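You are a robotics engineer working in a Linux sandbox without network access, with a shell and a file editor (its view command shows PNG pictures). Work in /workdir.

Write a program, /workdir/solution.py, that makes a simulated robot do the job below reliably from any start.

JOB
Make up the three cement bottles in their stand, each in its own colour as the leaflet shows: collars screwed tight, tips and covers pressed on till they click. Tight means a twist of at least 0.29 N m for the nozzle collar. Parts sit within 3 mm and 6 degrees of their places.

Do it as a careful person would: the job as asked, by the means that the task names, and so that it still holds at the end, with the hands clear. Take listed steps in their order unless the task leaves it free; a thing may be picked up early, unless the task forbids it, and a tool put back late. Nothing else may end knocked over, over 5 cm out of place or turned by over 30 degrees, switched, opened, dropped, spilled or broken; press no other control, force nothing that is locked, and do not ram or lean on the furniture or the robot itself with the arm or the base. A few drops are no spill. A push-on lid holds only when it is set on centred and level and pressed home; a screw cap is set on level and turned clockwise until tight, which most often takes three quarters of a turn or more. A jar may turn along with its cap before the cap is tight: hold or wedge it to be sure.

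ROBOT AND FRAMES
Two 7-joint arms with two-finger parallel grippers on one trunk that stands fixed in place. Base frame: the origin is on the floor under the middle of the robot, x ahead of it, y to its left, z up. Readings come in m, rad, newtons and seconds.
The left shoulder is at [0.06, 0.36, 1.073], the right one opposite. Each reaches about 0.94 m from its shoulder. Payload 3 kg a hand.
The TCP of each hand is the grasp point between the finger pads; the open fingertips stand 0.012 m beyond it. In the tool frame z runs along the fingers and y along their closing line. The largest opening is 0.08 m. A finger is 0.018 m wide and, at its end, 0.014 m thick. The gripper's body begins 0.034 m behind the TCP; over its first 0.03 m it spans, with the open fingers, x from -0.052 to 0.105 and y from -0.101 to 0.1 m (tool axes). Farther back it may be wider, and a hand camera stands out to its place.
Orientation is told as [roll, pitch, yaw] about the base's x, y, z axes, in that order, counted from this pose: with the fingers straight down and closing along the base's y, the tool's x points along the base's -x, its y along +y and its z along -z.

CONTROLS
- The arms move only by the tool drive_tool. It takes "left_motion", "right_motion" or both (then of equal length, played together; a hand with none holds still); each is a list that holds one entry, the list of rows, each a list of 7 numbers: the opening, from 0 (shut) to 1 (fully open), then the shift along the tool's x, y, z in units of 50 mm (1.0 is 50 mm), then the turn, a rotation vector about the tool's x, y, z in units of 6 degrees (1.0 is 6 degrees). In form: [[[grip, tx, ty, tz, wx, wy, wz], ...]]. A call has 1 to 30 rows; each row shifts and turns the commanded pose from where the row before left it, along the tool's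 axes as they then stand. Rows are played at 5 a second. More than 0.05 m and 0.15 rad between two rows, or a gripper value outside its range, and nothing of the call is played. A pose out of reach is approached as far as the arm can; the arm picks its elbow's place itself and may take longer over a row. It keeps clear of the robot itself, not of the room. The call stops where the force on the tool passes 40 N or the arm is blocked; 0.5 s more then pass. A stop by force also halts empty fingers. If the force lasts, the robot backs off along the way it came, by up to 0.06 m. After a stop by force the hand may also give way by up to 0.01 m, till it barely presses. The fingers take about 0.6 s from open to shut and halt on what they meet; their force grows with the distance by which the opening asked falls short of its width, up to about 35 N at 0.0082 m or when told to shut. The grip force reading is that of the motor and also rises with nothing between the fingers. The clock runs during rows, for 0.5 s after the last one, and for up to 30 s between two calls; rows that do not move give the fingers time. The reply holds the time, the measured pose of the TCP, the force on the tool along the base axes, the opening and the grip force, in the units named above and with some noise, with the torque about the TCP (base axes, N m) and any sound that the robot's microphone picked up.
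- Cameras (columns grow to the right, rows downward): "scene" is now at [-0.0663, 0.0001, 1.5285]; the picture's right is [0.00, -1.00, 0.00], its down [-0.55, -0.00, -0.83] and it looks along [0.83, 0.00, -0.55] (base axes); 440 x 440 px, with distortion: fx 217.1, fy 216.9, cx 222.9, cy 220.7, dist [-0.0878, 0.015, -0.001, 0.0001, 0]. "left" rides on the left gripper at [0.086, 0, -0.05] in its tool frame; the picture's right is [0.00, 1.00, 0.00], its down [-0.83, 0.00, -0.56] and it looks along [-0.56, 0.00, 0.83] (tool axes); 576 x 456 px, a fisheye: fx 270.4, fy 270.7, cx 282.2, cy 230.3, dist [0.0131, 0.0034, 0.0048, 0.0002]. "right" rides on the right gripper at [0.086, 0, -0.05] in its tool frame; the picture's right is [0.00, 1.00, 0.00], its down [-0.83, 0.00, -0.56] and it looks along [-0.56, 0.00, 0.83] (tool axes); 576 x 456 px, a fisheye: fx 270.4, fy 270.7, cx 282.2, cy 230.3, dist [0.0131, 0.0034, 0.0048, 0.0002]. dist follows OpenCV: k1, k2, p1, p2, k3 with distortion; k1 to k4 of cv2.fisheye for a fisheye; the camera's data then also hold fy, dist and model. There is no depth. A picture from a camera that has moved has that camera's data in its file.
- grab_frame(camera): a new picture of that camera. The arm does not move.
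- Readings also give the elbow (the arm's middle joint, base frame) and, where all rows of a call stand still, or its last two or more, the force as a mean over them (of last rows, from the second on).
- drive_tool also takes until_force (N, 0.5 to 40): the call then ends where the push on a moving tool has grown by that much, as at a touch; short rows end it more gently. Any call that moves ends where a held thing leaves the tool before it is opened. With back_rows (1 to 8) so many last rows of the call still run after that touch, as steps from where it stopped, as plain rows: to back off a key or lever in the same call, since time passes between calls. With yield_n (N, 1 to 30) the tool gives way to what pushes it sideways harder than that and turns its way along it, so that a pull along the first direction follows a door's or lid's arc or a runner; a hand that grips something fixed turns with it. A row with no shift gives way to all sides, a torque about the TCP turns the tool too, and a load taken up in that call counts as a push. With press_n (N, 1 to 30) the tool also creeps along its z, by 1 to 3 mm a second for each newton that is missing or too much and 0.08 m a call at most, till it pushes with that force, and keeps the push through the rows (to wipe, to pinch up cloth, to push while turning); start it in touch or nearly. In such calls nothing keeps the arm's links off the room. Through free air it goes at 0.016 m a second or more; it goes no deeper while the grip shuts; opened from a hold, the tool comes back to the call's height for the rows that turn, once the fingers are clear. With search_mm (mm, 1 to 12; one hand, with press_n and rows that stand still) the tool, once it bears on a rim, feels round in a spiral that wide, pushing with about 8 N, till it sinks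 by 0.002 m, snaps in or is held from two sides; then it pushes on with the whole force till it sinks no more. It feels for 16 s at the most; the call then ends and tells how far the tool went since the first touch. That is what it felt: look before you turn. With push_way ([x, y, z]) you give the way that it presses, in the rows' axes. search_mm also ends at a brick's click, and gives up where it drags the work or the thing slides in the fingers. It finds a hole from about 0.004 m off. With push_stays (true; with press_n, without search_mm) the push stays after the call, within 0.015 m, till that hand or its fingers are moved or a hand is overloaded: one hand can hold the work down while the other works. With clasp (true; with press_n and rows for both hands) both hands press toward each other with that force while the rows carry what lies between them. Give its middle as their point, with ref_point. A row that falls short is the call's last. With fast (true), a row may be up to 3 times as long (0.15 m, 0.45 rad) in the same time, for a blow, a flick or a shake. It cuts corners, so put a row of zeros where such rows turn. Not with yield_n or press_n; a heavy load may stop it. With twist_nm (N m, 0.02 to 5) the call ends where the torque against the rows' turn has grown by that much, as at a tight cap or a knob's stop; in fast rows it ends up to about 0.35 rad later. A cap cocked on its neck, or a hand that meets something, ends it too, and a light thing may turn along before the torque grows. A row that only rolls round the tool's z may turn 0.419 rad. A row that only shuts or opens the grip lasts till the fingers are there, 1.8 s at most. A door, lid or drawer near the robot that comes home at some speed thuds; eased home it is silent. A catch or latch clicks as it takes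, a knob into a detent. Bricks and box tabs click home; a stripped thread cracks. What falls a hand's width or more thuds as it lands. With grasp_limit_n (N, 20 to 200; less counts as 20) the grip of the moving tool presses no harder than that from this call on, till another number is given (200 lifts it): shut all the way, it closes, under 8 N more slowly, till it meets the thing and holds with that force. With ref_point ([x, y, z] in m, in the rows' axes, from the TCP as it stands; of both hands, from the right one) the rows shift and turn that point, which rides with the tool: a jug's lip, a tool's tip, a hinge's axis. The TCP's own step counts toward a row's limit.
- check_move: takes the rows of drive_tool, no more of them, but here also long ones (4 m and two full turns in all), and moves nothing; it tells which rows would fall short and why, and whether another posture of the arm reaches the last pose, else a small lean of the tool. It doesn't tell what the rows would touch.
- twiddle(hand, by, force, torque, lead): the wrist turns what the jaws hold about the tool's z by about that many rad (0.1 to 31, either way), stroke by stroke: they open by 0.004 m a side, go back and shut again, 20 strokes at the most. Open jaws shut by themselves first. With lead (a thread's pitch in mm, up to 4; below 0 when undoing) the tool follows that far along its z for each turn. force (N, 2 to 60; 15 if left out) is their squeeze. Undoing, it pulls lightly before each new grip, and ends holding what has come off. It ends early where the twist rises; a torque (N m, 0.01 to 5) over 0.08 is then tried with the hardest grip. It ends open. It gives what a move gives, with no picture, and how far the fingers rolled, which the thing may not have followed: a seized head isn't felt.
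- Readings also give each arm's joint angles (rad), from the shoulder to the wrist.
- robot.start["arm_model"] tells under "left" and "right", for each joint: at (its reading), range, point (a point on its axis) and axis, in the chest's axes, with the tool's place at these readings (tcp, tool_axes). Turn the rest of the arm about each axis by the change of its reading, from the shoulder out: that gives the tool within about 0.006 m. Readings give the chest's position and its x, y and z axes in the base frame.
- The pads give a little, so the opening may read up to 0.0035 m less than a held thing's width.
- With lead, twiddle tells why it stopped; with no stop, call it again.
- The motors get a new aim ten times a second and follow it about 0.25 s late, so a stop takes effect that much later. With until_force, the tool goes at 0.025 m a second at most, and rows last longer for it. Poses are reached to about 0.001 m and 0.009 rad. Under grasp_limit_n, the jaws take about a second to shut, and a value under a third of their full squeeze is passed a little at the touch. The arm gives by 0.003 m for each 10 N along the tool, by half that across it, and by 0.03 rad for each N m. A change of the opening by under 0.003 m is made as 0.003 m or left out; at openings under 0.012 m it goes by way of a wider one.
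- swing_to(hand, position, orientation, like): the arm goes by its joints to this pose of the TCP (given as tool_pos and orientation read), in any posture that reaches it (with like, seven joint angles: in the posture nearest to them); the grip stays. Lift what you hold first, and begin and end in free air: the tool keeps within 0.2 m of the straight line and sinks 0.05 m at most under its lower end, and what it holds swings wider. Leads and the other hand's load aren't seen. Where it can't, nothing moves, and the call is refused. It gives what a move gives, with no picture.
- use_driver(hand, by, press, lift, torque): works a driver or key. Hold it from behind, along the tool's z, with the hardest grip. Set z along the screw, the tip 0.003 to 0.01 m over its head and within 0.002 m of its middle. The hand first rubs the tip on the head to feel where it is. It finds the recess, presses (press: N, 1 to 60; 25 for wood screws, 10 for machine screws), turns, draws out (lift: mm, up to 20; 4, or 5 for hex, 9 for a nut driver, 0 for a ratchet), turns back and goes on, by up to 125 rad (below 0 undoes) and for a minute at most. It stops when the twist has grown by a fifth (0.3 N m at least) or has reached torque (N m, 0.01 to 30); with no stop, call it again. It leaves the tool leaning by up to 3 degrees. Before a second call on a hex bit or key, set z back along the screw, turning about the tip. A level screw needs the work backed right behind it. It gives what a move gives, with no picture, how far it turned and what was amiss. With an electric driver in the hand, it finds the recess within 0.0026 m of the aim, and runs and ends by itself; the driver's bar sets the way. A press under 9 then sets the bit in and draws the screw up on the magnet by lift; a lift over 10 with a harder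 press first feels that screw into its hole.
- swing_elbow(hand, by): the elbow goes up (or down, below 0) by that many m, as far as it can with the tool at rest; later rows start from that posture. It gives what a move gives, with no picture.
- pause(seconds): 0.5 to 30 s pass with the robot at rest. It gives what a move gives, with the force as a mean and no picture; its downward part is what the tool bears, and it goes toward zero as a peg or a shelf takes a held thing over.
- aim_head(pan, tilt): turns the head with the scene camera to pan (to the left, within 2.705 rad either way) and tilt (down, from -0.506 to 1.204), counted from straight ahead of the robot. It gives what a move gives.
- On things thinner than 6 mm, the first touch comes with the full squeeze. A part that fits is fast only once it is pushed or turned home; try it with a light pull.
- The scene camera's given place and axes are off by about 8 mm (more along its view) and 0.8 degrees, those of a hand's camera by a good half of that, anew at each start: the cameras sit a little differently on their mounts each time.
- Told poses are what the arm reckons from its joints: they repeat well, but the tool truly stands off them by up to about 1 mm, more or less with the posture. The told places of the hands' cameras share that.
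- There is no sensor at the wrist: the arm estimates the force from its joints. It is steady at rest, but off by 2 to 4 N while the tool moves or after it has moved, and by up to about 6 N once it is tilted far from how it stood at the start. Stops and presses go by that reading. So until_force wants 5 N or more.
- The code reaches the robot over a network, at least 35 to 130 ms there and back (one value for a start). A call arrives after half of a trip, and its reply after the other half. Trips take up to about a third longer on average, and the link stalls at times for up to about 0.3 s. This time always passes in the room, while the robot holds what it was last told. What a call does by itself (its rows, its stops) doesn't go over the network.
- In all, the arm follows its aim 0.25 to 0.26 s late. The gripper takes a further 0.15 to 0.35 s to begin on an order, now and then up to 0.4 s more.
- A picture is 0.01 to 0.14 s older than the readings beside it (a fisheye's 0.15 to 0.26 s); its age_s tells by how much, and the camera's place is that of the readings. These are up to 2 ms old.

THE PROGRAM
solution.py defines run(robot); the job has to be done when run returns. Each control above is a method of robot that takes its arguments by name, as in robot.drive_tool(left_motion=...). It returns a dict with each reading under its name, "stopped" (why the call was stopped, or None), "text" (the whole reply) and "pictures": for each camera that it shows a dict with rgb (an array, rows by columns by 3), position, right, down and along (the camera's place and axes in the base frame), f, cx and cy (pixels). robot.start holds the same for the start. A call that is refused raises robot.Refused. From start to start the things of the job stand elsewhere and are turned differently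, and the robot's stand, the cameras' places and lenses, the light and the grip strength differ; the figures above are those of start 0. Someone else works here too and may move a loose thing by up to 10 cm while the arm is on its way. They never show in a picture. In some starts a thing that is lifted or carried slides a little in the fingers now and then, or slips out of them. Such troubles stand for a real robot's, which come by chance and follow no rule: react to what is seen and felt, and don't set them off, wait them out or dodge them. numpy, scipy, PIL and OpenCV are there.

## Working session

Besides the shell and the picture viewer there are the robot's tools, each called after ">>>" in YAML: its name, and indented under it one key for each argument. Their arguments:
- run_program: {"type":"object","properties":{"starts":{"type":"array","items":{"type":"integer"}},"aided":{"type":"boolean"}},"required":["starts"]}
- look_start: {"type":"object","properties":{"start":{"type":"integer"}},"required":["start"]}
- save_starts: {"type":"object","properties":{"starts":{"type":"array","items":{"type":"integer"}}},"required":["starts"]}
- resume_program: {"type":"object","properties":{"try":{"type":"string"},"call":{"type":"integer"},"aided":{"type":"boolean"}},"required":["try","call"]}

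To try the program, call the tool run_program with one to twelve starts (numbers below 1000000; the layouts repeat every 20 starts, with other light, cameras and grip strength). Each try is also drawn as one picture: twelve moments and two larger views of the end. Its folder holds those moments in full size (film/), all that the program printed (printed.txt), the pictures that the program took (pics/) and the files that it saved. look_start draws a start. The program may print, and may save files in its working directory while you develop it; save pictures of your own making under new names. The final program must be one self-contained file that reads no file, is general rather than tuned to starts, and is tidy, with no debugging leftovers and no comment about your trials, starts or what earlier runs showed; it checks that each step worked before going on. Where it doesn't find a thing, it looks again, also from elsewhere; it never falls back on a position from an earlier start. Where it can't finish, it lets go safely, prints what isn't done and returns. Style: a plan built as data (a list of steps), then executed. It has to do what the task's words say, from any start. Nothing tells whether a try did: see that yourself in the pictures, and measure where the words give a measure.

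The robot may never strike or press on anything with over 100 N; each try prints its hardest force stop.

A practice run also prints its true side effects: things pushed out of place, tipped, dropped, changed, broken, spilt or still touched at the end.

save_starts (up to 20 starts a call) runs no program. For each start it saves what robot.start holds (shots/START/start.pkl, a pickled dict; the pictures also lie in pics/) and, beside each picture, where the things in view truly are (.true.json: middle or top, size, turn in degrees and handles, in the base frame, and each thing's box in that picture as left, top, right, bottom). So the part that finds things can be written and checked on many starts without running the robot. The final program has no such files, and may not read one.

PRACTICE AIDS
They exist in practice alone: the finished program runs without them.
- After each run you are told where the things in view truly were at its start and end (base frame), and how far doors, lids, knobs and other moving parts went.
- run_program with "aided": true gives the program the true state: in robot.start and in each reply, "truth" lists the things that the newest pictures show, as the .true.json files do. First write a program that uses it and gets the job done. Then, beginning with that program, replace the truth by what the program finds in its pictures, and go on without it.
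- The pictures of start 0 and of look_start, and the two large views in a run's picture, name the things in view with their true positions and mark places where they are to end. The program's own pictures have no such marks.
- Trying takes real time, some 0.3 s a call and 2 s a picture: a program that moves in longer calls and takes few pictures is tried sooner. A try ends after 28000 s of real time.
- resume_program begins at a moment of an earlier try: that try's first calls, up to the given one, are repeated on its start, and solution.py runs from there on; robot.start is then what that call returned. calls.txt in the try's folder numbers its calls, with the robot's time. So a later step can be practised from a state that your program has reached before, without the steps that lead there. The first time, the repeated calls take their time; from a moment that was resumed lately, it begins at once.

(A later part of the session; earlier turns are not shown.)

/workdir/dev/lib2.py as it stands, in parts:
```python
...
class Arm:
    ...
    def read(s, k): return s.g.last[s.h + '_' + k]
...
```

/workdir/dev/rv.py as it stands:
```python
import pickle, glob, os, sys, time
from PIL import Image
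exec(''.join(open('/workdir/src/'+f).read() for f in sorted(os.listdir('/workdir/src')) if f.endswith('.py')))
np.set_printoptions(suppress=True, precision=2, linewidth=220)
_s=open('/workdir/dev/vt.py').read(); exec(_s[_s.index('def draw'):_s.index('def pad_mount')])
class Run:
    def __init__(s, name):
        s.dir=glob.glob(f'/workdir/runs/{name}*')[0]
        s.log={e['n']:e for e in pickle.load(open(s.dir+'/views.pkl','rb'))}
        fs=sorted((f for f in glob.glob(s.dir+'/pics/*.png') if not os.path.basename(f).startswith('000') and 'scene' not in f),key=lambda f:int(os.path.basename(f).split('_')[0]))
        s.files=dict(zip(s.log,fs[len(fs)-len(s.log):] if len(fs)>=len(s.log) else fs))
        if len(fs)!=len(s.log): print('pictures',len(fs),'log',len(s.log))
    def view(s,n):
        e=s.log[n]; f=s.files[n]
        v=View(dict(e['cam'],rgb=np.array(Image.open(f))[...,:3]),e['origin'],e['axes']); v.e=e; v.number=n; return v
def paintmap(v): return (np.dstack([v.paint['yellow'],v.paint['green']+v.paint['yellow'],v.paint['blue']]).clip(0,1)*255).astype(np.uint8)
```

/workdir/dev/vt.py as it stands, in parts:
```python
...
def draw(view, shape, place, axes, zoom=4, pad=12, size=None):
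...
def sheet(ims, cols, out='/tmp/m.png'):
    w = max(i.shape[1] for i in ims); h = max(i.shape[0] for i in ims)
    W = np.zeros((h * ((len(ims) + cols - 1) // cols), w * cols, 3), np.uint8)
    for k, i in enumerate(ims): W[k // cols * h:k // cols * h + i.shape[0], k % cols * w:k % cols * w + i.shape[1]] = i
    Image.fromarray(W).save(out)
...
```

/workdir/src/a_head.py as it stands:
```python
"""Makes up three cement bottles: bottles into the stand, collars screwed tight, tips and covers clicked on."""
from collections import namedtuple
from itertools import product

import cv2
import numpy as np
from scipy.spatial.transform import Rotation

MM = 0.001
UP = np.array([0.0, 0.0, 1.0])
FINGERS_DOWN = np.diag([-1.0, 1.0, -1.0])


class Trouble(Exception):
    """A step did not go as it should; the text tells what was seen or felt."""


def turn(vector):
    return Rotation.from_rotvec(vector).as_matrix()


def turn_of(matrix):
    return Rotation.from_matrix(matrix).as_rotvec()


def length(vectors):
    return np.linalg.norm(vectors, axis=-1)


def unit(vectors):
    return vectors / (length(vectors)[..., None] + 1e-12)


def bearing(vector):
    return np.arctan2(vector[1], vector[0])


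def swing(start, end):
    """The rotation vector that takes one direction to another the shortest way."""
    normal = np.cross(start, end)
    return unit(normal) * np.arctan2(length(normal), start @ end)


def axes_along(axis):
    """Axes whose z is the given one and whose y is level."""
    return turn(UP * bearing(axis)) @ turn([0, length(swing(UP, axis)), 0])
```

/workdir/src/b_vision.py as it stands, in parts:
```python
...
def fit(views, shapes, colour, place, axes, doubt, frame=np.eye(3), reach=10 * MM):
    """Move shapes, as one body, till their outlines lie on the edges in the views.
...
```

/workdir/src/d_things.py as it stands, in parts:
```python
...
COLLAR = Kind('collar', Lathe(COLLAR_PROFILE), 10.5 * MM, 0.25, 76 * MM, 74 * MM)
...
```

```bash
cd /workdir; cut -c1-260 runs/027_start0/printed.txt | head -150
```

```text
== #0 t=0 real 0 cpu 1: find the stand and the parts
   #12 stand NO [ 366.8  197.5 1299.8] yaw -27.0 m 0.00 [([0.755, 0.055, 0.742], -90.0)]
   #12 stand ok [756.8  56.1 753.3] yaw 0.2 m 1.00 [([0.755, 0.055, 0.742], -90.0)]
   #21 search cpu 2.4
      found blue collar [ 827.9 -304.9  729.3] iou 0.87 err [-2.1  0.1  1.1] tilt 0.0/0 yaw -90.0
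      found blue cover [ 680.  -284.6  738.9] iou 0.62 err [-0.   0.4  2.9] tilt 0.0/0 yaw -90.0
      found green collar [ 828.7 -185.6  728.9] iou 0.86 err [-1.3 -0.6  0.6] tilt 0.0/0 yaw -90.0
      found green tip [ 749.5 -284.9  737.1] iou 0.64 err [-0.5  0.1  1.5] tilt 0.0/0 yaw -90.0
      found yellow collar [ 829.4 -245.6  727.8] iou 0.76 err [-0.6 -0.6 -0.5] tilt 0.0/0 yaw -90.0
   #30 search cpu 0.4
      found blue bottle [720.2 386.1 730.4] iou 0.58 err [0.2 1.1 2.4] tilt 0.0/0 yaw -90.0
      found green bottle [810.4 330.6 728.7] iou 0.77 err [0.4 0.6 0.7] tilt 0.0/0 yaw -90.0
      found yellow bottle [808.3 434.9 730. ] iou 0.66 err [-1.7 -0.1  2. ] tilt 0.0/0 yaw -90.0
   #39 search cpu 0.9
      found blue tip [ 747.7 -233.3  738.4] iou 0.59 err [-2.3  1.7  2.8] tilt 0.0/0 yaw -90.0
      found green cover [ 678.9 -233.6  738.5] iou 0.71 err [-1.1  1.4  2.5] tilt 0.0/0 yaw -90.0
      found yellow cover [ 678.9 -184.1  737.9] iou 0.66 err [-1.1  0.9  1.9] tilt 0.0/0 yaw -90.0
   #48 search cpu 0.2
      not found yellow tip [([0.75, -0.235, 0.752], 0, -90.0), ([0.75, -0.285, 0.752], 0, -90.0), ([0.75, -0.185, 0.752], 0, -90.0)]
   #57 search cpu 0.2
      not found yellow tip [([0.75, -0.235, 0.752], 0, -90.0), ([0.75, -0.285, 0.752], 0, -90.0), ([0.75, -0.185, 0.752], 0, -90.0)]
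   #66 search cpu 0.0
      not found yellow tip [([0.75, -0.235, 0.752], 0, -90.0), ([0.75, -0.285, 0.752], 0, -90.0), ([0.75, -0.185, 0.752], 0, -90.0)]
   #75 search cpu 0.2
      found yellow tip [ 749.  -184.6  736.7] iou 0.60 err [-1.   0.4  1.1] tilt 0.0/0 yaw -90.0
== #75 t=96 real 123 cpu 13: stand the blue bottle in its pocket
   grasp blue bottle left cost 0.00 yaw 0 lean 0 cam 0.00 goal 0 cpu 0.6
   #85 blue bottle ok [719.8 385.2 727.8] moved 2.8 m 0.83 iou 0.84 err [-0.4 -0.  -0.2] tilt 0.5/0 yaw -90.0
   grasp blue bottle left cost 0.00 yaw 0 lean 0 cam 0.00 goal 0 cpu 0.7
   #104 load False d [0.  0.3 0.2] rot [-0.6  0.3 -0. ] m 0.69 iou 0.89 w 41.2 | prior err [-0.7 -0.5 -0.2] tilt 0.6/0 yaw -90.0 | fit err [-0.6 -0.5 -0.4] tilt 0.2/0 yaw -90.0
   #111 stand ok [755.9  54.7 754.1] yaw 0.3 m 0.85 [([0.755, 0.055, 0.742], -90.0)]
   #111 load False d [0.1 0.4 0.3] rot [-0.7  0.4 -0. ] m 0.70 iou 0.84 w 41.2 | prior err [-0.6 -0.5 -0.6] tilt 0.3/1 yaw -106.0 | fit err [-0.4 -0.5 -0.9] tilt 1.1/1 yaw -106.0
   #120 load False d [0.2 0.3 0.3] rot [-0.5  0.5 -0. ] m 0.68 iou 0.87 w 41.2 | prior err [-0.3  0.5 -0.6] tilt 0.2/1 yaw -105.0 | fit err [-0.2  0.4 -1. ] tilt 0.9/1 yaw -105.0
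   #121 drive_tool stopped in row 4 (left hand): the force on the tool changed by as much as was asked; the commanded pose now lies on the row's line, as far along as the tool got ['stopped in row 4 (left hand): the force on the tool changed by as much as was 
stand the blue bottle in its pocket: the blue bottle stopped 20 mm short of the floor of its pocket
   #128 stand ok [755.7  54.9 753.9] yaw 0.3 m 0.86 [([0.755, 0.055, 0.742], -90.0)]
   #128 load False d [0.1 0.3 0.2] rot [-0.6  0.3 -0. ] m 0.71 iou 0.84 w 41.2 | prior err [-0.3 -0.2 -0.6] tilt 0.2/0 yaw -105.0 | fit err [-0.2 -0.3 -0.9] tilt 0.6/0 yaw -105.0
   #134 load False d [0.2 0.3 0.3] rot [-0.5  0.5 -0. ] m 0.67 iou 0.86 w 41.2 | prior err [-0.7 -0.1 -0.1] tilt 0.2/0 yaw -105.0 | fit err [-0.6 -0.2 -0.4] tilt 0.6/0 yaw -105.0
   #135 drive_tool stopped in row 4 (left hand): the force on the tool changed by as much as was asked; the commanded pose now lies on the row's line, as far along as the tool got ['stopped in row 4 (left hand): the force on the tool changed by as much as was 
stand the blue bottle in its pocket: the blue bottle stopped 20 mm short of the floor of its pocket
   #142 stand ok [755.9  54.6 754. ] yaw 0.2 m 0.84 [([0.755, 0.055, 0.742], -90.0)]
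   #142 load False d [-0.2  0.3  0.5] rot [-0.5  0.4 -0. ] m 0.71 iou 0.85 w 41.2 | prior err [ 0.  -0.2 -0.1] tilt 0.3/1 yaw -105.0 | fit err [ 0.4 -0.4 -0.6] tilt 0.8/1 yaw -105.0
   #147 load False d [0.2 0.3 0.2] rot [-0.6  0.4 -0. ] m 0.68 iou 0.85 w 41.2 | prior err [-0.4 -0.5 -0.4] tilt 0.1/1 yaw -105.0 | fit err [-0.4 -0.6 -0.6] tilt 0.8/1 yaw -105.0
   #148 drive_tool stopped in row 4 (left hand): the force on the tool changed by as much as was asked; the commanded pose now lies on the row's line, as far along as the tool got ['stopped in row 4 (left hand): the force on the tool changed by as much as was 
stand the blue bottle in its pocket: the blue bottle stopped 20 mm short of the floor of its pocket
   #155 stand ok [756.   54.7 754. ] yaw 0.3 m 0.85 [([0.755, 0.055, 0.742], -90.0)]
   #155 load False d [0.1 0.4 0.2] rot [-0.6  0.3 -0. ] m 0.69 iou 0.84 w 41.2 | prior err [-0.4 -0.2 -0.3] tilt 0.1/1 yaw -105.0 | fit err [-0.3 -0.3 -0.5] tilt 0.8/1 yaw -105.0
   #160 load False d [0.2 0.3 0.3] rot [-0.5  0.5 -0. ] m 0.66 iou 0.86 w 41.2 | prior err [-0.4 -0.3 -0.6] tilt 0.1/1 yaw -105.0 | fit err [-0.3 -0.4 -0.9] tilt 0.8/1 yaw -105.0
   #161 drive_tool stopped in row 4 (left hand): the force on the tool changed by as much as was asked; the commanded pose now lies on the row's line, as far along as the tool got ['stopped in row 4 (left hand): the force on the tool changed by as much as was 
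stand the blue bottle in its pocket: the blue bottle stopped 19 mm short of the floor of its pocket
   #168 stand ok [755.9  54.8 753.8] yaw 0.3 m 0.86 [([0.755, 0.055, 0.742], -90.0)]
   #168 load False d [-0.2  0.3  0.4] rot [-0.6  0.3 -0. ] m 0.73 iou 0.85 w 41.2 | prior err [-0.2 -0.1 -0.4] tilt 0.1/1 yaw -105.0 | fit err [ 0.1 -0.2 -0.9] tilt 0.7/1 yaw -105.0
   #173 load False d [0.1 0.2 0.3] rot [-0.5  0.4 -0. ] m 0.66 iou 0.85 w 41.2 | prior err [-0.3 -0.2 -0.2] tilt 0.1/1 yaw -105.0 | fit err [-0.2 -0.3 -0.5] tilt 0.7/1 yaw -105.0
   #174 drive_tool stopped in row 4 (left hand): the force on the tool changed by as much as was asked; the commanded pose now lies on the row's line, as far along as the tool got ['stopped in row 4 (left hand): the force on the tool changed by as much as was 
stand the blue bottle in its pocket: the blue bottle stopped 20 mm short of the floor of its pocket
== #174 t=194 real 290 cpu 22: let go
== #175 t=196 real 293 cpu 22: clear the hands
   #178 drive_tool stopped in row 8 (left hand): the force on the tool changed by as much as was asked; the commanded pose now lies on the row's line, as far along as the tool got ['stopped in row 8 (left hand): the force on the tool changed by as much as was 
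== #183 t=211 real 315 cpu 23: stand the green bottle in its pocket
   grasp green bottle left cost 0.06 yaw -30 lean 0 cam 0.00 goal 0 cpu 0.8
   #191 green bottle ok [809.9 329.8 728.1] moved 1.1 m 0.83 iou 0.84 err [-0.3 -0.1  0.1] tilt 0.5/0 yaw -90.0
   grasp green bottle left cost 0.05 yaw -30 lean 0 cam 0.00 goal 0 cpu 0.9
   #210 load False d [-0.1 -0.2  0.9] rot [0.  0.3 0. ] m 0.72 iou 0.91 w 41.2 | prior err [-0.6 -0.2  0.6] tilt 0.5/0 yaw -90.0 | fit err [-0.5 -0.4 -0.3] tilt 0.2/0 yaw -90.0
   #217 stand ok [755.4  54.4 754.5] yaw 0.4 m 0.77 [([0.755, 0.055, 0.742], -90.0)]
   #217 load False d [-0.  -0.2  0.8] rot [0.  0.2 0. ] m 0.74 iou 0.88 w 41.2 | prior err [-0.6  0.3 -0.3] tilt 0.1/0 yaw -90.0 | fit err [-0.5  0.  -1.1] tilt 0.1/0 yaw -90.0
   #226 load False d [ 0.2 -0.2  0.9] rot [0.  0.5 0. ] m 0.71 iou 0.88 w 41.2 | prior err [-0.5 -0.2  0.5] tilt 0.1/0 yaw -90.0 | fit err [-0.4 -0.4 -0.4] tilt 0.5/0 yaw -90.0
   #227 drive_tool stopped in row 7 (left hand): the force on the tool changed by as much as was asked; the commanded pose now lies on the row's line, as far along as the tool got ['stopped in row 7 (left hand): the force on the tool changed by as much as was 
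   #237 green bottle ok [755.6  54.1 734.4] moved 0.7 m 0.60 iou 0.68 err [-0.4  0.4  0.3] tilt 1.6/0 yaw -90.0
== #237 t=267 real 408 cpu 28: stand the yellow bottle in its pocket
   grasp yellow bottle left cost 0.03 yaw 0 lean 0 cam 0.00 goal 0 cpu 0.6
   #245 yellow bottle ok [810.5 435.2 727.7] moved 3.3 m 0.74 iou 0.76 err [ 0.1  0.  -0.4] tilt 0.7/0 yaw -90.0
   grasp yellow bottle left cost 0.01 yaw 0 lean 0 cam 0.00 goal 0 cpu 0.7
   #261 load False d [0.7 0.  0.5] rot [-0.2  0.5 -0. ] m 0.71 iou 0.85 w 41.2 | prior err [ 0.1 -0.2 -0.2] tilt 0.6/0 yaw -90.0 | fit err [-0.3 -0.3 -0.6] tilt 0.3/0 yaw -90.0
   #270 stand ok [754.9  54.9 754.6] yaw 0.2 m 0.78 [([0.755, 0.055, 0.742], -90.0)]
   #270 load False d [ 0.5 -0.   0.6] rot [-0.2  0.5 -0. ] m 0.73 iou 0.84 w 41.2 | prior err [-0.1 -0.1 -0.9] tilt 0.2/1 yaw -120.0 | fit err [-0.3 -0.1 -1.6] tilt 0.4/1 yaw -120.0
   #278 load False d [ 0.7 -0.2  0.7] rot [-0.   0.8 -0. ] m 0.67 iou 0.86 w 41.2 | prior err [-0.3  0.1 -0.1] tilt 0.2/1 yaw -120.0 | fit err [-0.5  0.  -0.9] tilt 0.7/1 yaw -120.0
   #279 drive_tool stopped in row 7 (left hand): the force on the tool changed by as much as was asked; the commanded pose now lies on the row's line, as far along as the tool got ['stopped in row 7 (left hand): the force on the tool changed by as much as was 
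   #289 yellow bottle ok [755.5 -19.6 733.9] moved 0.3 m 0.62 iou 0.63 err [-0.  -0.4 -0.1] tilt 0.9/0 yaw -120.0
== #289 t=322 real 500 cpu 33: set the green collar on its bottle
   grasp green collar right cost 0.37 yaw -30 lean 14 cam -0.25 goal 0 cpu 0.6
   #299 green collar ok [ 829.6 -184.8  727.6] moved 1.8 m 0.89 iou 0.93 err [-0.3  0.2 -0.7] tilt 0.2/0 yaw -90.0
   #299 search cpu 0.1
      not found blue cover [([0.68, -0.285, 0.75], 0, -90.0), ([0.68, -0.235, 0.75], 0, -90.0), ([0.68, -0.185, 0.75], 0, -90.0)]
   #299 search cpu 0.1
      not found green cover [([0.68, -0.285, 0.75], 0, -90.0), ([0.68, -0.235, 0.75], 0, -90.0), ([0.68, -0.185, 0.75], 0, -90.0)]
   #299 search cpu 0.1
      not found yellow cover [([0.68, -0.285, 0.75], 0, -90.0), ([0.68, -0.235, 0.75], 0, -90.0), ([0.68, -0.185, 0.75], 0, -90.0)]
   grasp green collar right cost 0.34 yaw -30 lean 14 cam -0.25 goal 0 cpu 0.6
   #317 load True d [-0.5 -0.1 -1.5] rot [ 1.3  1.  -0.3] m 0.56 iou 0.85 w 25.6 | prior err [-0.7  0.4 -2.2] tilt 0.3/1 yaw -89.0 | fit err [-0.2  0.4 -0.6] tilt 1.4/1 yaw -89.0
   #324 green bottle ok [755.4  54.8 733.2] moved 1.4 m 0.68 iou 0.65 err [-0.1  0.7 -0.8] tilt 0.7/0 yaw -90.0
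   #324 load False d [-0.2  0.  -0.3] rot [ 0.  -1.5 -0. ] m 0.41 iou 0.75 w 25.6 | prior err [-0.2  0.7 -1.1] tilt 0.3/1 yaw -30.0 | fit err [-0.5  0.6 -0.8] tilt 1.7/1 yaw -30.0
   #333 load False d [-0.1 -0.  -0.2] rot [ 0.2 -1.5 -0.1] m 0.38 iou 0.76 w 25.6 | prior err [-0.   0.4 -0.1] tilt 0.5/1 yaw -29.0 | fit err [-0.3  0.3  0.1] tilt 2.0/1 yaw -29.0
   #343 green collar ok [755.5  55.9 807.1] moved 0.7 m 0.93 iou 0.84 err [-0.5 -0.1 -1.1] tilt 0.2/0 yaw -29.0
== #343 t=382 real 592 cpu 38: screw the green collar down
   #353 green collar ok [755.4  55.7 807. ] moved 0.2 m 0.90 iou 0.87 err [-0.5 -0.2 -1.2] tilt 0.4/0 yaw -29.0
   #353 green bottle NO [755.7  55.8 733.7] moved 1.2 m 0.39 iou 0.17 err [-0.4 -0.6 -0.3] tilt 0.7/0 yaw -90.0
screw the green collar down: the green collar is not to be seen on its bottle
   #361 green collar ok [755.4  55.7 806.7] moved 0.4 m 0.90 iou 0.87 err [-0.5 -0.1 -1.6] tilt 0.6/0 yaw -29.0
   #361 green bottle NO [755.8  56.8 732.4] moved 2.2 m 0.45 iou 0.16 err [-0.2  0.  -1.6] tilt 1.2/0 yaw -90.0
screw the green collar down: the green collar is not to be seen on its bottle
   #369 green collar ok [755.7  55.8 806.7] moved 0.3 m 0.85 iou 0.87 err [-0.3 -0.  -1.6] tilt 0.5/0 yaw -29.0
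   #369 green bottle NO [755.7  57.1 732.4] moved 2.5 m 0.43 iou 0.16 err [-0.   0.1 -1.6] tilt 1.7/0 yaw -90.0
screw the green collar down: the green collar is not to be seen on its bottle
   #377 green collar ok [755.8  56.1 806.3] moved 0.5 m 0.93 iou 0.88 err [-0.1  0.2 -1.9] tilt 0.4/0 yaw -29.0
   #377 green bottle NO [755.9  56.6 732.7] moved 1.9 m 0.45 iou 0.17 err [-0.1 -0.2 -1.3] tilt 1.1/0 yaw -90.0
screw the green collar down: the green collar is not to be seen on its bottle
   #385 green collar ok [755.5  55.9 806.6] moved 0.5 m 0.85 iou 0.86 err [-0.4 -0.  -1.6] tilt 0.7/0 yaw -29.0
   #385 green bottle NO [755.8  56.4 732.5] moved 1.8 m 0.46 iou 0.16 err [-0.1 -0.1 -1.5] tilt 0.8/0 yaw -90.0
screw the green collar down: the green collar is not to be seen on its bottle
== #385 t=427 real 653 cpu 43: let go
== #386 t=430 real 655 cpu 43: clear the hands
== #388 t=435 real 659 cpu 44: set the yellow collar on its bottle
   grasp yellow collar right cost 0.84 yaw 90 lean 14 cam -0.25 goal 0 cpu 0.9
   #396 yellow collar ok [ 830.  -244.4  727.5] moved 1.4 m 1.00 iou 0.78 err [-0.   0.5 -0.8] tilt 0.4/0 yaw -90.0
   grasp yellow collar right cost 0.69 yaw 90 lean 14 cam -0.25 goal 0 cpu 0.8
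set the yellow collar on its bottle: the yellow collar is not between the open fingers
   grasp yellow collar right cost 0.69 yaw 90 lean 14 cam -0.25 goal 0 cpu 0.7
   #417 yellow collar ok [ 829.8 -244.4  727.6] moved 0.2 m 0.98 iou 0.78 err [-0.2  0.4 -0.6] tilt 1.0/0 yaw -90.0
   grasp yellow collar right cost 0.69 yaw 90 lean 14 cam -0.25 goal 0 cpu 0.8
set the yellow collar on its bottle: the yellow collar is not between the open fingers
   grasp yellow collar right cost 0.69 yaw 90 lean 14 cam -0.25 goal 0 cpu 0.8
   #439 yellow collar ok [ 829.9 -243.8  727.2] moved 0.8 m 0.97 iou 0.79 err [-0.1  1.1 -1.1] tilt 0.4/0 yaw -90.0
   grasp yellow collar right cost 0.74 yaw 90 lean 14 cam -0.25 goal 0 cpu 0.9
set the yellow collar on its bottle: the yellow collar is not between the open fingers
   grasp yellow collar right cost 0.74 yaw 90 lean 14 cam -0.25 goal 0 cpu 0.8
   #461 yellow collar ok [ 829.9 -244.8  728. ] moved 1.3 m 0.97 iou 0.78 err [-0.1 -0.1 -0.3] tilt 1.0/0 yaw -90.0
   grasp yellow collar right cost 0.73 yaw 90 lean 14 cam -0.25 goal 0 cpu 0.9
   #475 load True d [-0.4  0.2 -1.2] rot [-2.5  1.5  0.6] m 0.56 iou 0.82 w 25.6 | prior err [-0.9  0.4 -2. ] tilt 1.0/3 yaw -90.0 | fit err [-0.5  0.9 -0.8] tilt 2.4/3 yaw -90.0
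   #482 yellow bottle ok [756.  -19.1 733.5] moved 0.7 m 0.73 iou 0.70 err [ 0.1 -0.2 -0.5] tilt 1.2/0 yaw -120.0
   #482 load True d [-0.6  0.1  1.3] rot [-0.1  2.8 -0.1] m 0.40 iou 0.77 w 25.6 | prior err [-0.3  0.5 -0.6] tilt 0.3/1 yaw -165.0 | fit err [ 1.2  1.  -1.7] tilt 3.0/1 yaw -165.0
   #489 load False d [-0.3  0.1  0.3] rot [-0.  -0.1  0. ] m 0.43 iou 0.79 w 25.6 | prior err [ 1.3  0.9 -1.5] tilt 0.2/3 yaw -165.0 | fit err [ 1.7  1.  -1.6] tilt 0.1/3 yaw -165.0
   #499 yellow collar ok [755.4 -19.2 807.5] moved 1.2 m 0.95 iou 0.81 err [ 0.2 -0.3 -0.7] tilt 0.6/0 yaw -165.0
== #499 t=548 real 815 cpu 57: screw the yellow collar down
   #508 yellow collar ok [755.4 -19.2 806.8] moved 0.7 m 0.90 iou 0.87 err [ 0.5 -0.1 -1.4] tilt 0.5/0 yaw -165.0
   #508 yellow bottle NO [755.3 -18.4 733.7] moved 0.9 m 0.43 iou 0.17 err [ 0.2 -0.2 -0.3] tilt 1.2/0 yaw -120.0
screw the yellow collar down: the yellow collar is not to be seen on its bottle
   #516 yellow collar ok [755.  -19.5 807.4] moved 0.8 m 0.92 iou 0.86 err [ 0.  -0.5 -0.9] tilt 0.2/0 yaw -165.0
   #516 yellow bottle NO [754.9 -18.4 734. ] moved 1.3 m 0.42 iou 0.17 err [-0.1 -0.3 -0. ] tilt 1.4/0 yaw -120.0
screw the yellow collar down: the yellow collar is not to be seen on its bottle
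   #524 yellow collar ok [755.2 -19.  806.6] moved 1.0 m 0.98 iou 0.88 err [ 0.2 -0.  -1.6] tilt 0.2/0 yaw -165.0
   #524 yellow bottle NO [754.5 -17.7 732.5] moved 2.3 m 0.46 iou 0.17 err [ 0.2  0.2 -1.5] tilt 2.0/0 yaw -120.0
screw the yellow collar down: the yellow collar is not to be seen on its bottle
   #532 yellow collar ok [755.5 -19.  806.4] moved 0.3 m 0.89 iou 0.88 err [ 0.6  0.1 -1.8] tilt 0.6/0 yaw -165.0
   #532 yellow bottle NO [754.9 -17.8 733.5] moved 1.6 m 0.46 iou 0.17 err [ 0.2 -0.1 -0.5] tilt 1.9/0 yaw -120.0
screw the yellow collar down: the yellow collar is not to be seen on its bottle
   #540 yellow collar ok [755.3 -19.  806.8] moved 0.5 m 0.93 iou 0.87 err [ 0.3 -0.  -1.4] tilt 0.2/0 yaw -165.0
   #540 yellow bottle NO [755.4 -18.3 733.9] moved 1.1 m 0.44 iou 0.17 err [ 0.1 -0.2 -0.1] tilt 1.5/0 yaw -120.0
screw the yellow collar down: the yellow collar is not to be seen on its bottle
== #540 t=592 real 875 cpu 62: let go
== #541 t=595 real 877 cpu 62: clear the hands
```

```bash
cd /workdir; cut -c1-260 runs/027_start0/printed.txt | sed -n 150,300p; ls runs/027_start0; head -c 1500 runs/027_start0/calls.txt
```

```text
== #541 t=595 real 877 cpu 62: clear the hands
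== #543 t=601 real 882 cpu 62: clear the hands
Not done: stand the blue bottle in its pocket; set the blue collar on its bottle; screw the blue collar down; screw the green collar down; screw the yellow collar down; tighten the blue collar; tighten the green collar; tighten the yellow collar; press the blu
calls.txt
film
film.png
pics
printed.txt
solution.py
views.pkl
1 1.6 s drive_tool
2 2.6 s pause
3 2.7 s grab_frame
4 4.0 s drive_tool
5 5.0 s pause
6 5.1 s grab_frame
7 7.2 s drive_tool
8 8.3 s pause
9 8.3 s grab_frame
10 9.7 s drive_tool
11 10.7 s pause
12 10.7 s grab_frame
13 16.4 s drive_tool
14 17.4 s drive_tool
15 19.1 s drive_tool
16 20.7 s drive_tool
17 21.7 s pause
18 21.8 s grab_frame
19 23.3 s drive_tool
20 24.3 s pause
21 24.4 s grab_frame
22 28.3 s drive_tool
23 30.9 s drive_tool
24 32.4 s drive_tool
25 33.6 s drive_tool
26 34.6 s pause
27 34.7 s grab_frame
28 36.2 s drive_tool
29 37.2 s pause
30 37.2 s grab_frame
31 39.2 s drive_tool
32 41.1 s drive_tool
33 43.8 s drive_tool
34 45.1 s drive_tool
35 46.1 s pause
36 46.2 s grab_frame
37 47.7 s drive_tool
38 48.8 s pause
39 48.8 s grab_frame
40 51.2 s drive_tool
41 55.0 s drive_tool
42 57.0 s drive_tool
43 58.1 s drive_tool
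44 59.1 s pause
45 59.2 s grab_frame
46 60.7 s drive_tool
47 61.8 s pause
48 61.8 s grab_frame
49 63.5 s drive_tool
50 66.4 s drive_tool
51 68.4 s drive_tool
52 69.5 s drive_tool
53 70.6 s pause
54 70.6 s grab_frame
55 72.1 s drive_tool
56 73.1 s pause
57 73.2 s grab_frame
58 74.9 s drive_tool
59 77.5 s drive_tool
60 79.5 s drive_tool
61 80.6 s drive_tool
62 81.7 s pause
63 81.7 s grab_frame
64 83.2 s drive_tool
65 84.2 s pause
66 84.2 s grab_frame
67 85.8 s drive_tool
68 88.3 s drive_tool
69 91.1 s drive_tool
70 92.2 s drive_tool
71 93.3 s pause
72 93.3 s grab_frame
73 94.8 s drive_tool
74 95.9 s pause
75 95.9 s grab_frame
76 98.2 s drive_tool
77 101.9 s dr
```

```bash
cd /workdir; cat > /tmp/a.py <<'E'
exec(open('/workdir/dev/rv.py').read())
r=Run('027')
for n in (120,134,147,160,173,226,278):
    e=r.log[n]
    for t in e['truth']:
        if 'banded' in t['name'] and abs(t['centre'][0]-0.755)<0.01 and t['centre'][2]>0.78: print(n,t['centre'],t['tilt'],t['yaw'], e['place'])
print(r.log[120]['truth'])
E
python3 /tmp/a.py
```

```text
120 [0.756, 0.13, 0.796] 1 -105.0 [0.76 0.13 0.8 ]
134 [0.756, 0.13, 0.795] 0 -105.0 [0.75 0.13 0.8 ]
147 [0.756, 0.13, 0.795] 1 -105.0 [0.76 0.13 0.8 ]
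160 [0.756, 0.13, 0.795] 1 -105.0 [0.76 0.13 0.8 ]
173 [0.756, 0.13, 0.795] 1 -105.0 [0.76 0.13 0.8 ]
226 [0.756, 0.054, 0.795] 0 -90.0 [0.76 0.05 0.8 ]
278 [0.755, -0.02, 0.795] 1 -120.0 [ 0.76 -0.02  0.8 ]
[{'name': 'blue-banded bottle', 'centre': [0.756, 0.13, 0.796], 'size': [0.042, 0.042, 0.076], 'yaw': -105.0, 'tilt': 1, 'foot_top_z': [0.758, 0.834]}, {'name': 'green-banded bottle', 'centre': [0.81, 0.33, 0.766], 'size': [0.042, 0.042, 0.076], 'yaw': -90.0, 'tilt': 0, 'foot_top_z': [0.728, 0.804]}, {'name': 'yellow-banded bottle', 'centre': [0.81, 0.435, 0.766], 'size': [0.042, 0.042, 0.076], 'yaw': -90.0, 'tilt': 0, 'foot_top_z': [0.728, 0.804]}, {'name': 'nozzle collar', 'centre': [0.83, -0.305, 0.743], 'size': [0.026, 0.026, 0.03], 'yaw': -90.0, 'tilt': 0, 'foot_top_z': [0.728, 0.758]}, {'name': 'dispensing tip', 'centre': [0.75, -0.235, 0.752], 'size': [0.012, 0.012, 0.033], 'yaw': -90.0, 'tilt': 0, 'foot_top_z': [0.736, 0.769]}, {'name': 'tip cover', 'centre': [0.68, -0.285, 0.75], 'size': [0.013, 0.013, 0.028], 'yaw': -90.0, 'tilt': 0, 'foot_top_z': [0.736, 0.764]}, {'name': 'nozzle collar', 'centre': [0.83, -0.185, 0.743], 'size': [0.026, 0.026, 0.03], 'yaw': -90.0, 'tilt': 0, 'foot_top_z': [0.728, 0.758]}, {'name': 'dispensing tip', 'centre': [0.75, -0.285, 0.752], 'size': [0.012, 0.012, 0.033], 'yaw': -90.0, 'tilt': 0, 'foot_top_z': [0.736, 0.769]}, {'name': 'tip cover', 'centre': [0.68, -0.235, 0.75], 'size': [0.013, 0.013, 0.028], 'yaw': -90.0, 'tilt': 0, 'foot_top_z': [0.736, 0.764]}, {'name': 'nozzle collar', 'centre': [0.83, -0.245, 0.743], 'size': [0.026, 0.026, 0.03], 'yaw': -90.0, 'tilt': 0, 'foot_top_z': [0.728, 0.758]}, {'name': 'dispensing tip', 'centre': [0.75, -0.185, 0.752], 'size': [0.012, 0.012, 0.033], 'yaw': -90.0, 'tilt': 0, 'foot_top_z':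 [0.736, 0.769]}, {'name': 'tip cover', 'centre': [0.68, -0.185, 0.75], 'size': [0.013, 0.013, 0.028], 'yaw': -90.0, 'tilt': 0, 'foot_top_z': [0.736, 0.764]}, {'name': 'bottle stand', 'centre': [0.755, 0.055, 0.742], 'size': [0.224, 0.068, 0.028], 'yaw': -90.0, 'tilt': 0, 'foot_top_z': [0.728, 0.756]}, {'name': 'cement bottle board', 'centre': [0.75, 0.055, 0.73], 'size': [0.86, 0.33, 0.021], 'yaw': -90.0, 'tilt': 0, 'foot_top_z': [0.72, 0.741]}, {'name': 'leaflet', 'centre': [1.051, 0.056, 0.853], 'size': [0.42, 0.193, 0.265], 'yaw': -87.0, 'tilt': 0, 'foot_top_z': [0.72, 0.985]}]
```

View /workdir/runs/027_start0/film.png

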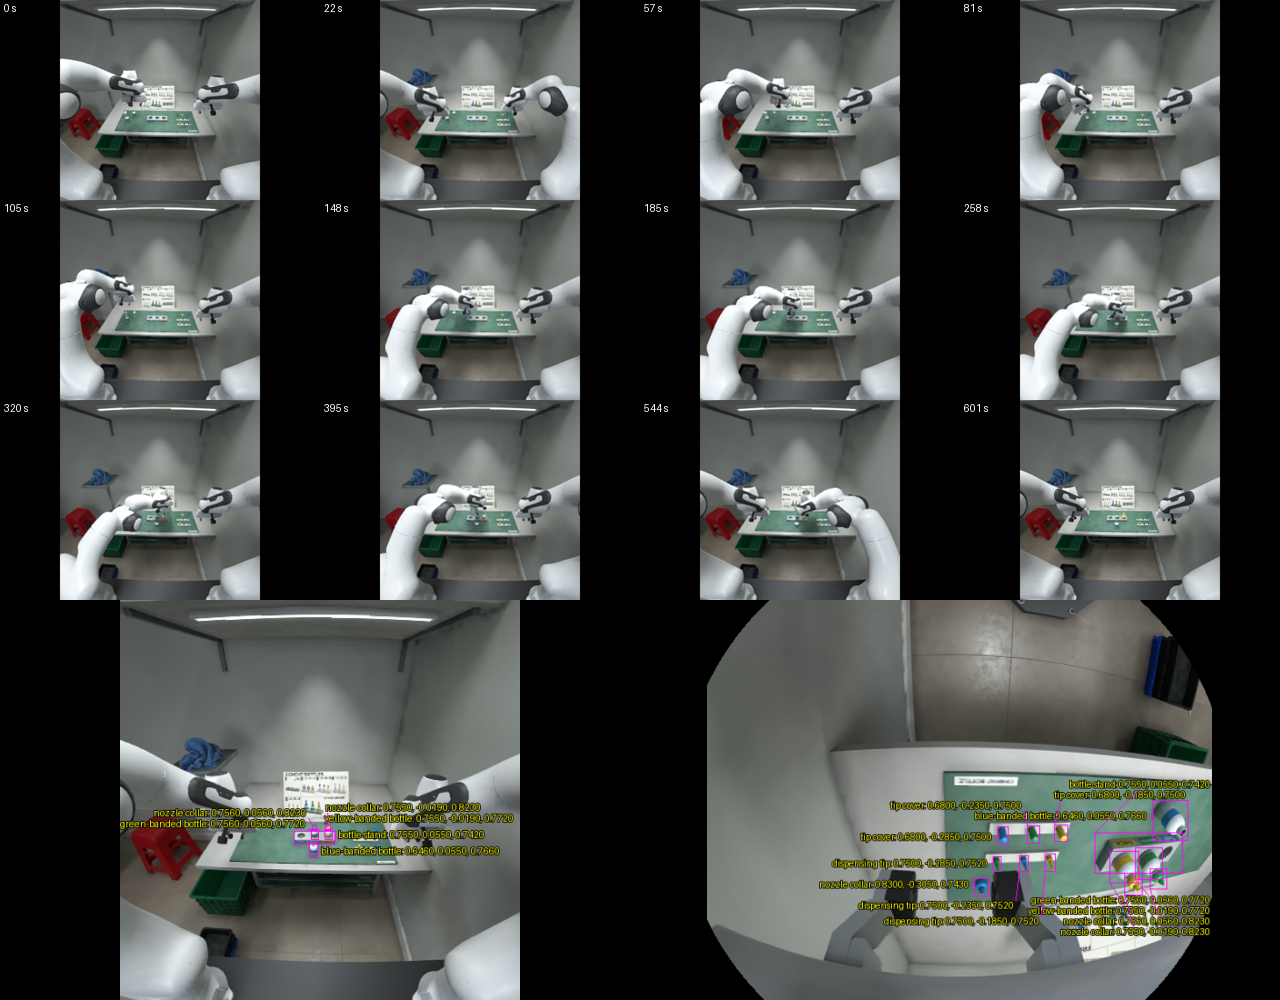

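```bash
cd /workdir; for d in runs/025_start*; do echo $d; stat -c '%y %n' $d/calls.txt $d/solution.py $(ls -tr $d/pics/*.png | sed -n '1p;$p'); tail -1 $d/calls.txt; done; nproc; free -g
```

```text
runs/025_start0
1970-01-01 00:00:00.000000000 +0000 runs/025_start0/calls.txt
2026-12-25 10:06:02.096072675 +0000 runs/025_start0/solution.py
1970-01-01 00:00:00.000000000 +0000 runs/025_start0/pics/126_right.png
1970-01-01 00:00:00.000000000 +0000 runs/025_start0/pics/000_left.png
108 114.4 s grab_frame
runs/025_start1
1970-01-01 00:00:00.000000000 +0000 runs/025_start1/calls.txt
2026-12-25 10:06:01.793563733 +0000 runs/025_start1/solution.py
1970-01-01 00:00:00.000000000 +0000 runs/025_start1/pics/128_right.png
1970-01-01 00:00:00.000000000 +0000 runs/025_start1/pics/000_left.png
108 131.6 s grab_frame
runs/025_start2
1970-01-01 00:00:00.000000000 +0000 runs/025_start2/calls.txt
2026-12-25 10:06:02.017582948 +0000 runs/025_start2/solution.py
1970-01-01 00:00:00.000000000 +0000 runs/025_start2/pics/126_right.png
1970-01-01 00:00:00.000000000 +0000 runs/025_start2/pics/000_left.png
108 126.6 s grab_frame
runs/025_start3
1970-01-01 00:00:00.000000000 +0000 runs/025_start3/calls.txt
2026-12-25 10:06:02.195314669 +0000 runs/025_start3/solution.py
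1970-01-01 00:00:00.000000000 +0000 runs/025_start3/pics/125_right.png
1970-01-01 00:00:00.000000000 +0000 runs/025_start3/pics/000_left.png
108 116.4 s grab_frame
2
               total        used        free      shared  buff/cache   available
Mem:               3           0           3           0           0           3
Swap:              0           0           0
```

```bash
cd /workdir; cat dev/vt.py | head -70; cat dev/mont.py
```

```text
import pickle, numpy as np, cv2, time
from PIL import Image
np.set_printoptions(suppress=True, precision=2, linewidth=220)
exec(open('/workdir/src/a_head.py').read() + open('/workdir/src/b_vision.py').read())
BA = pickle.load(open('/workdir/dev/ba.pkl', 'rb'))
_a = np.arctan2(0.5617, 0.8273)
NOM = np.array([[0, -np.cos(_a), -np.sin(_a)], [1, 0, 0], [0, -np.sin(_a), np.cos(_a)]]); P0 = np.array([0.086, 0, -0.0504])
def ba_mount(s, h):
    x = BA[s, h]; return P0 + NOM @ x[:3], NOM @ turn(x[3:])
def draw(view, shape, place, axes, zoom=4, pad=12, size=None):
    P, N, c = shape.outline((view.origin - place) @ axes)
    px = view.project(place + P @ axes.T)
    lo = np.maximum(px.min(0) - pad, 0).astype(int); hi = (px.max(0) + pad).astype(int)
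    im = view.rgb[lo[1]:hi[1], lo[0]:hi[0]].astype(np.uint8)
    if im.size == 0: return np.zeros((10, 10, 3), np.uint8)
    if size: zoom = size / max(im.shape[:2])
    im = cv2.resize(im, None, fx=zoom, fy=zoom, interpolation=cv2.INTER_CUBIC)
    for (u, v), k in zip((px - lo + 0.5) * zoom - 0.5, c): cv2.circle(im, (int(u * 16), int(v * 16)), 14, (255, 0, 0) if k else (255, 0, 255), -1, cv2.LINE_AA, 4)
    return im
def sheet(ims, cols, out='/tmp/m.png'):
    w = max(i.shape[1] for i in ims); h = max(i.shape[0] for i in ims)
    W = np.zeros((h * ((len(ims) + cols - 1) // cols), w * cols, 3), np.uint8)
    for k, i in enumerate(ims): W[k // cols * h:k // cols * h + i.shape[0], k % cols * w:k % cols * w + i.shape[1]] = i
    Image.fromarray(W).save(out)
def pad_mount(pic):
    pl, ax, m = fit([View(pic, P0, NOM)], [PadShape(-1), PadShape(1)], 'black', np.zeros(3), np.eye(3), [4 * MM] * 3 + [0.005] * 3, reach=12 * MM)
    return ax.T @ (P0 - pl), ax.T @ NOM
def mkview(v, mount): return View(v['pic'], v['p'] + v['R'] @ mount[0], v['R'] @ mount[1])
PROF = dict(
 bottle=Lathe([(0,18.5),(2.5,21),(52,21),(56.5,20),(60.5,17.3),(63.5,12),(64.5,9),(74,9),(76,8.3)], (30,48)),
 collar=Lathe([(0,12.6),(0.5,13),(11.5,13),(13.2,12.4),(16,5.7),(23.6,5.5),(23.7,2.7),(29.5,2.4)]),
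 tip=Lathe([(0,5.8),(11,5.8),(11.1,3.7),(33,1.0)]),
 cover=Lathe([(0,6.3),(24,6.35),(26,6.0),(28,2.7)]))
TRUE = {('bottle','blue'):(0.72,0.385,0.728),('bottle','green'):(0.81,0.33,0.728),('bottle','yellow'):(0.81,0.435,0.728),
 ('collar','green'):(0.83,-0.185,0.728),('collar','yellow'):(0.83,-0.245,0.728),('collar','blue'):(0.83,-0.305,0.728),
 ('tip','yellow'):(0.75,-0.185,0.736),('tip','blue'):(0.75,-0.235,0.736),('tip','green'):(0.75,-0.285,0.736),
 ('cover','yellow'):(0.68,-0.185,0.736),('cover','green'):(0.68,-0.235,0.736),('cover','blue'):(0.68,-0.285,0.736)}
import sys
from PIL import Image
# usage: mont.py out scale cols [crop=l,t,r,b] [rot] files...
out, scale, cols = sys.argv[1], float(sys.argv[2]), int(sys.argv[3])
args = sys.argv[4:]
crop = None; rot = False
fs = []
for a in args:
    if a.startswith('crop='): crop = tuple(int(v) for v in a[5:].split(','))
    elif a == 'rot': rot = True
    else: fs.append(a)
ims = []
for f in fs:
    im = Image.open(f).convert('RGB')
    if crop: im = im.crop(crop)
    if rot: im = im.rotate(180)
    ims.append(im.resize((int(im.width * scale), int(im.height * scale)), Image.BICUBIC))
w = max(i.width for i in ims); h = max(i.height for i in ims)
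W = Image.new('RGB', (w * min(cols, len(ims)), h * ((len(ims) + cols - 1) // cols)))
for i, im in enumerate(ims): W.paste(im, ((i % cols) * w, (i // cols) * h))
W.save(out)
```

```bash
cd /workdir; cat > /tmp/a.py <<'E'
exec(open('/workdir/dev/rv.py').read())
r=Run('027')
print([n for n in r.log if 390<n<480])
ims=[]
for n in [n for n in r.log if 396<n<480][:1]+[n for n in r.log if 461<n<476]+[n for n in r.log if 299<n<318]:
    v=r.view(n); im=v.rgb.astype(np.uint8)[130:400,130:430]; pm=paintmap(v)[130:400,130:430]
    ims+=[cv2.resize(np.hstack([im,pm]),None,fx=1.1,fy=1.1)]
sheet(ims,2)
E
python3 /tmp/a.py
```

```text
[393, 396, 409, 414, 417, 431, 436, 439, 453, 458, 461, 471, 475, 479]
```

View /tmp/m.png

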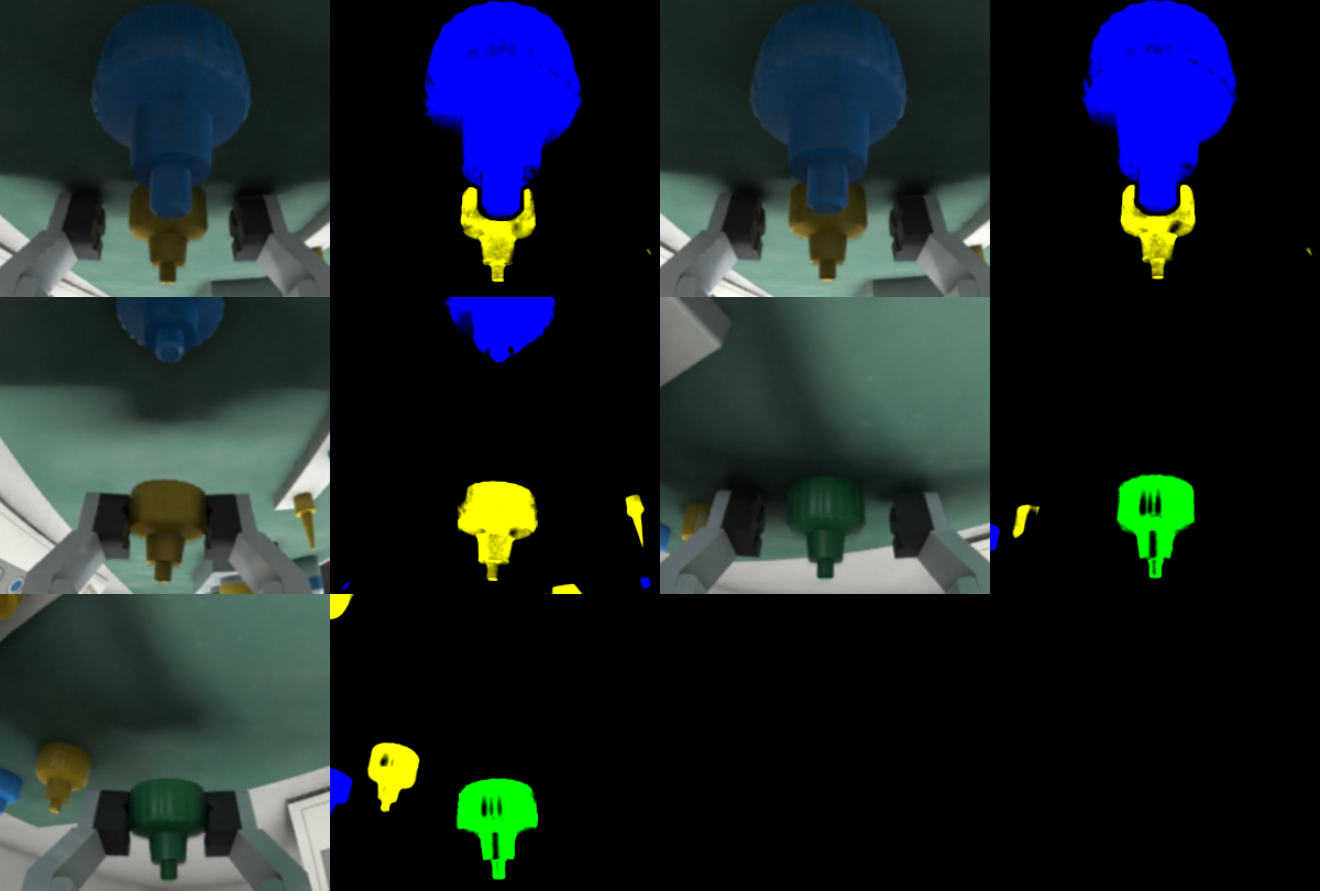

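```bash
cd /workdir; cat > /tmp/a.py <<'E'
exec(open('/workdir/dev/rv.py').read())
r=Run('027')
ims=[]
for n in (317,324,333,475,482,489):
    v=r.view(n); e=v.e; name,f,a=e['load']
    col=name.split()[0]
    known,ka=e['place']+e['tool']@f,e['tool']@a
    foot,axes,m=fit([v],[COLLAR.shape],col,known,ka,[2*MM,1*MM,2*MM,0.03,0.1,0.03],e['tool'])
    print(n,m,(foot-e['place'])@e['tool']/MM,e['tool'].T@axes[:,2])
    v.rgb=np.clip(v.rgb*2.2,0,255)
    ims.append(draw(v,COLLAR.shape,foot,axes,size=430))
sheet(ims,3)
E
python3 /tmp/a.py
```

```text
317 0.5579710144927537 [ 2.31 -0.07 13.77] [-0.27  0.02 -0.96]
324 0.40875912408759124 [ 2.14 -0.04 13.49] [-0.24  0.02 -0.97]
333 0.3795620437956204 [ 2.24 -0.09 13.56] [-0.24  0.03 -0.97]
475 0.5579710144927537 [ 2.51  0.23 14.15] [-0.26 -0.05 -0.97]
482 0.4028776978417266 [ 1.94  0.35 15.44] [-0.3  -0.05 -0.95]
489 0.4316546762589928 [ 1.63  0.44 15.71] [-0.3  -0.05 -0.95]
```

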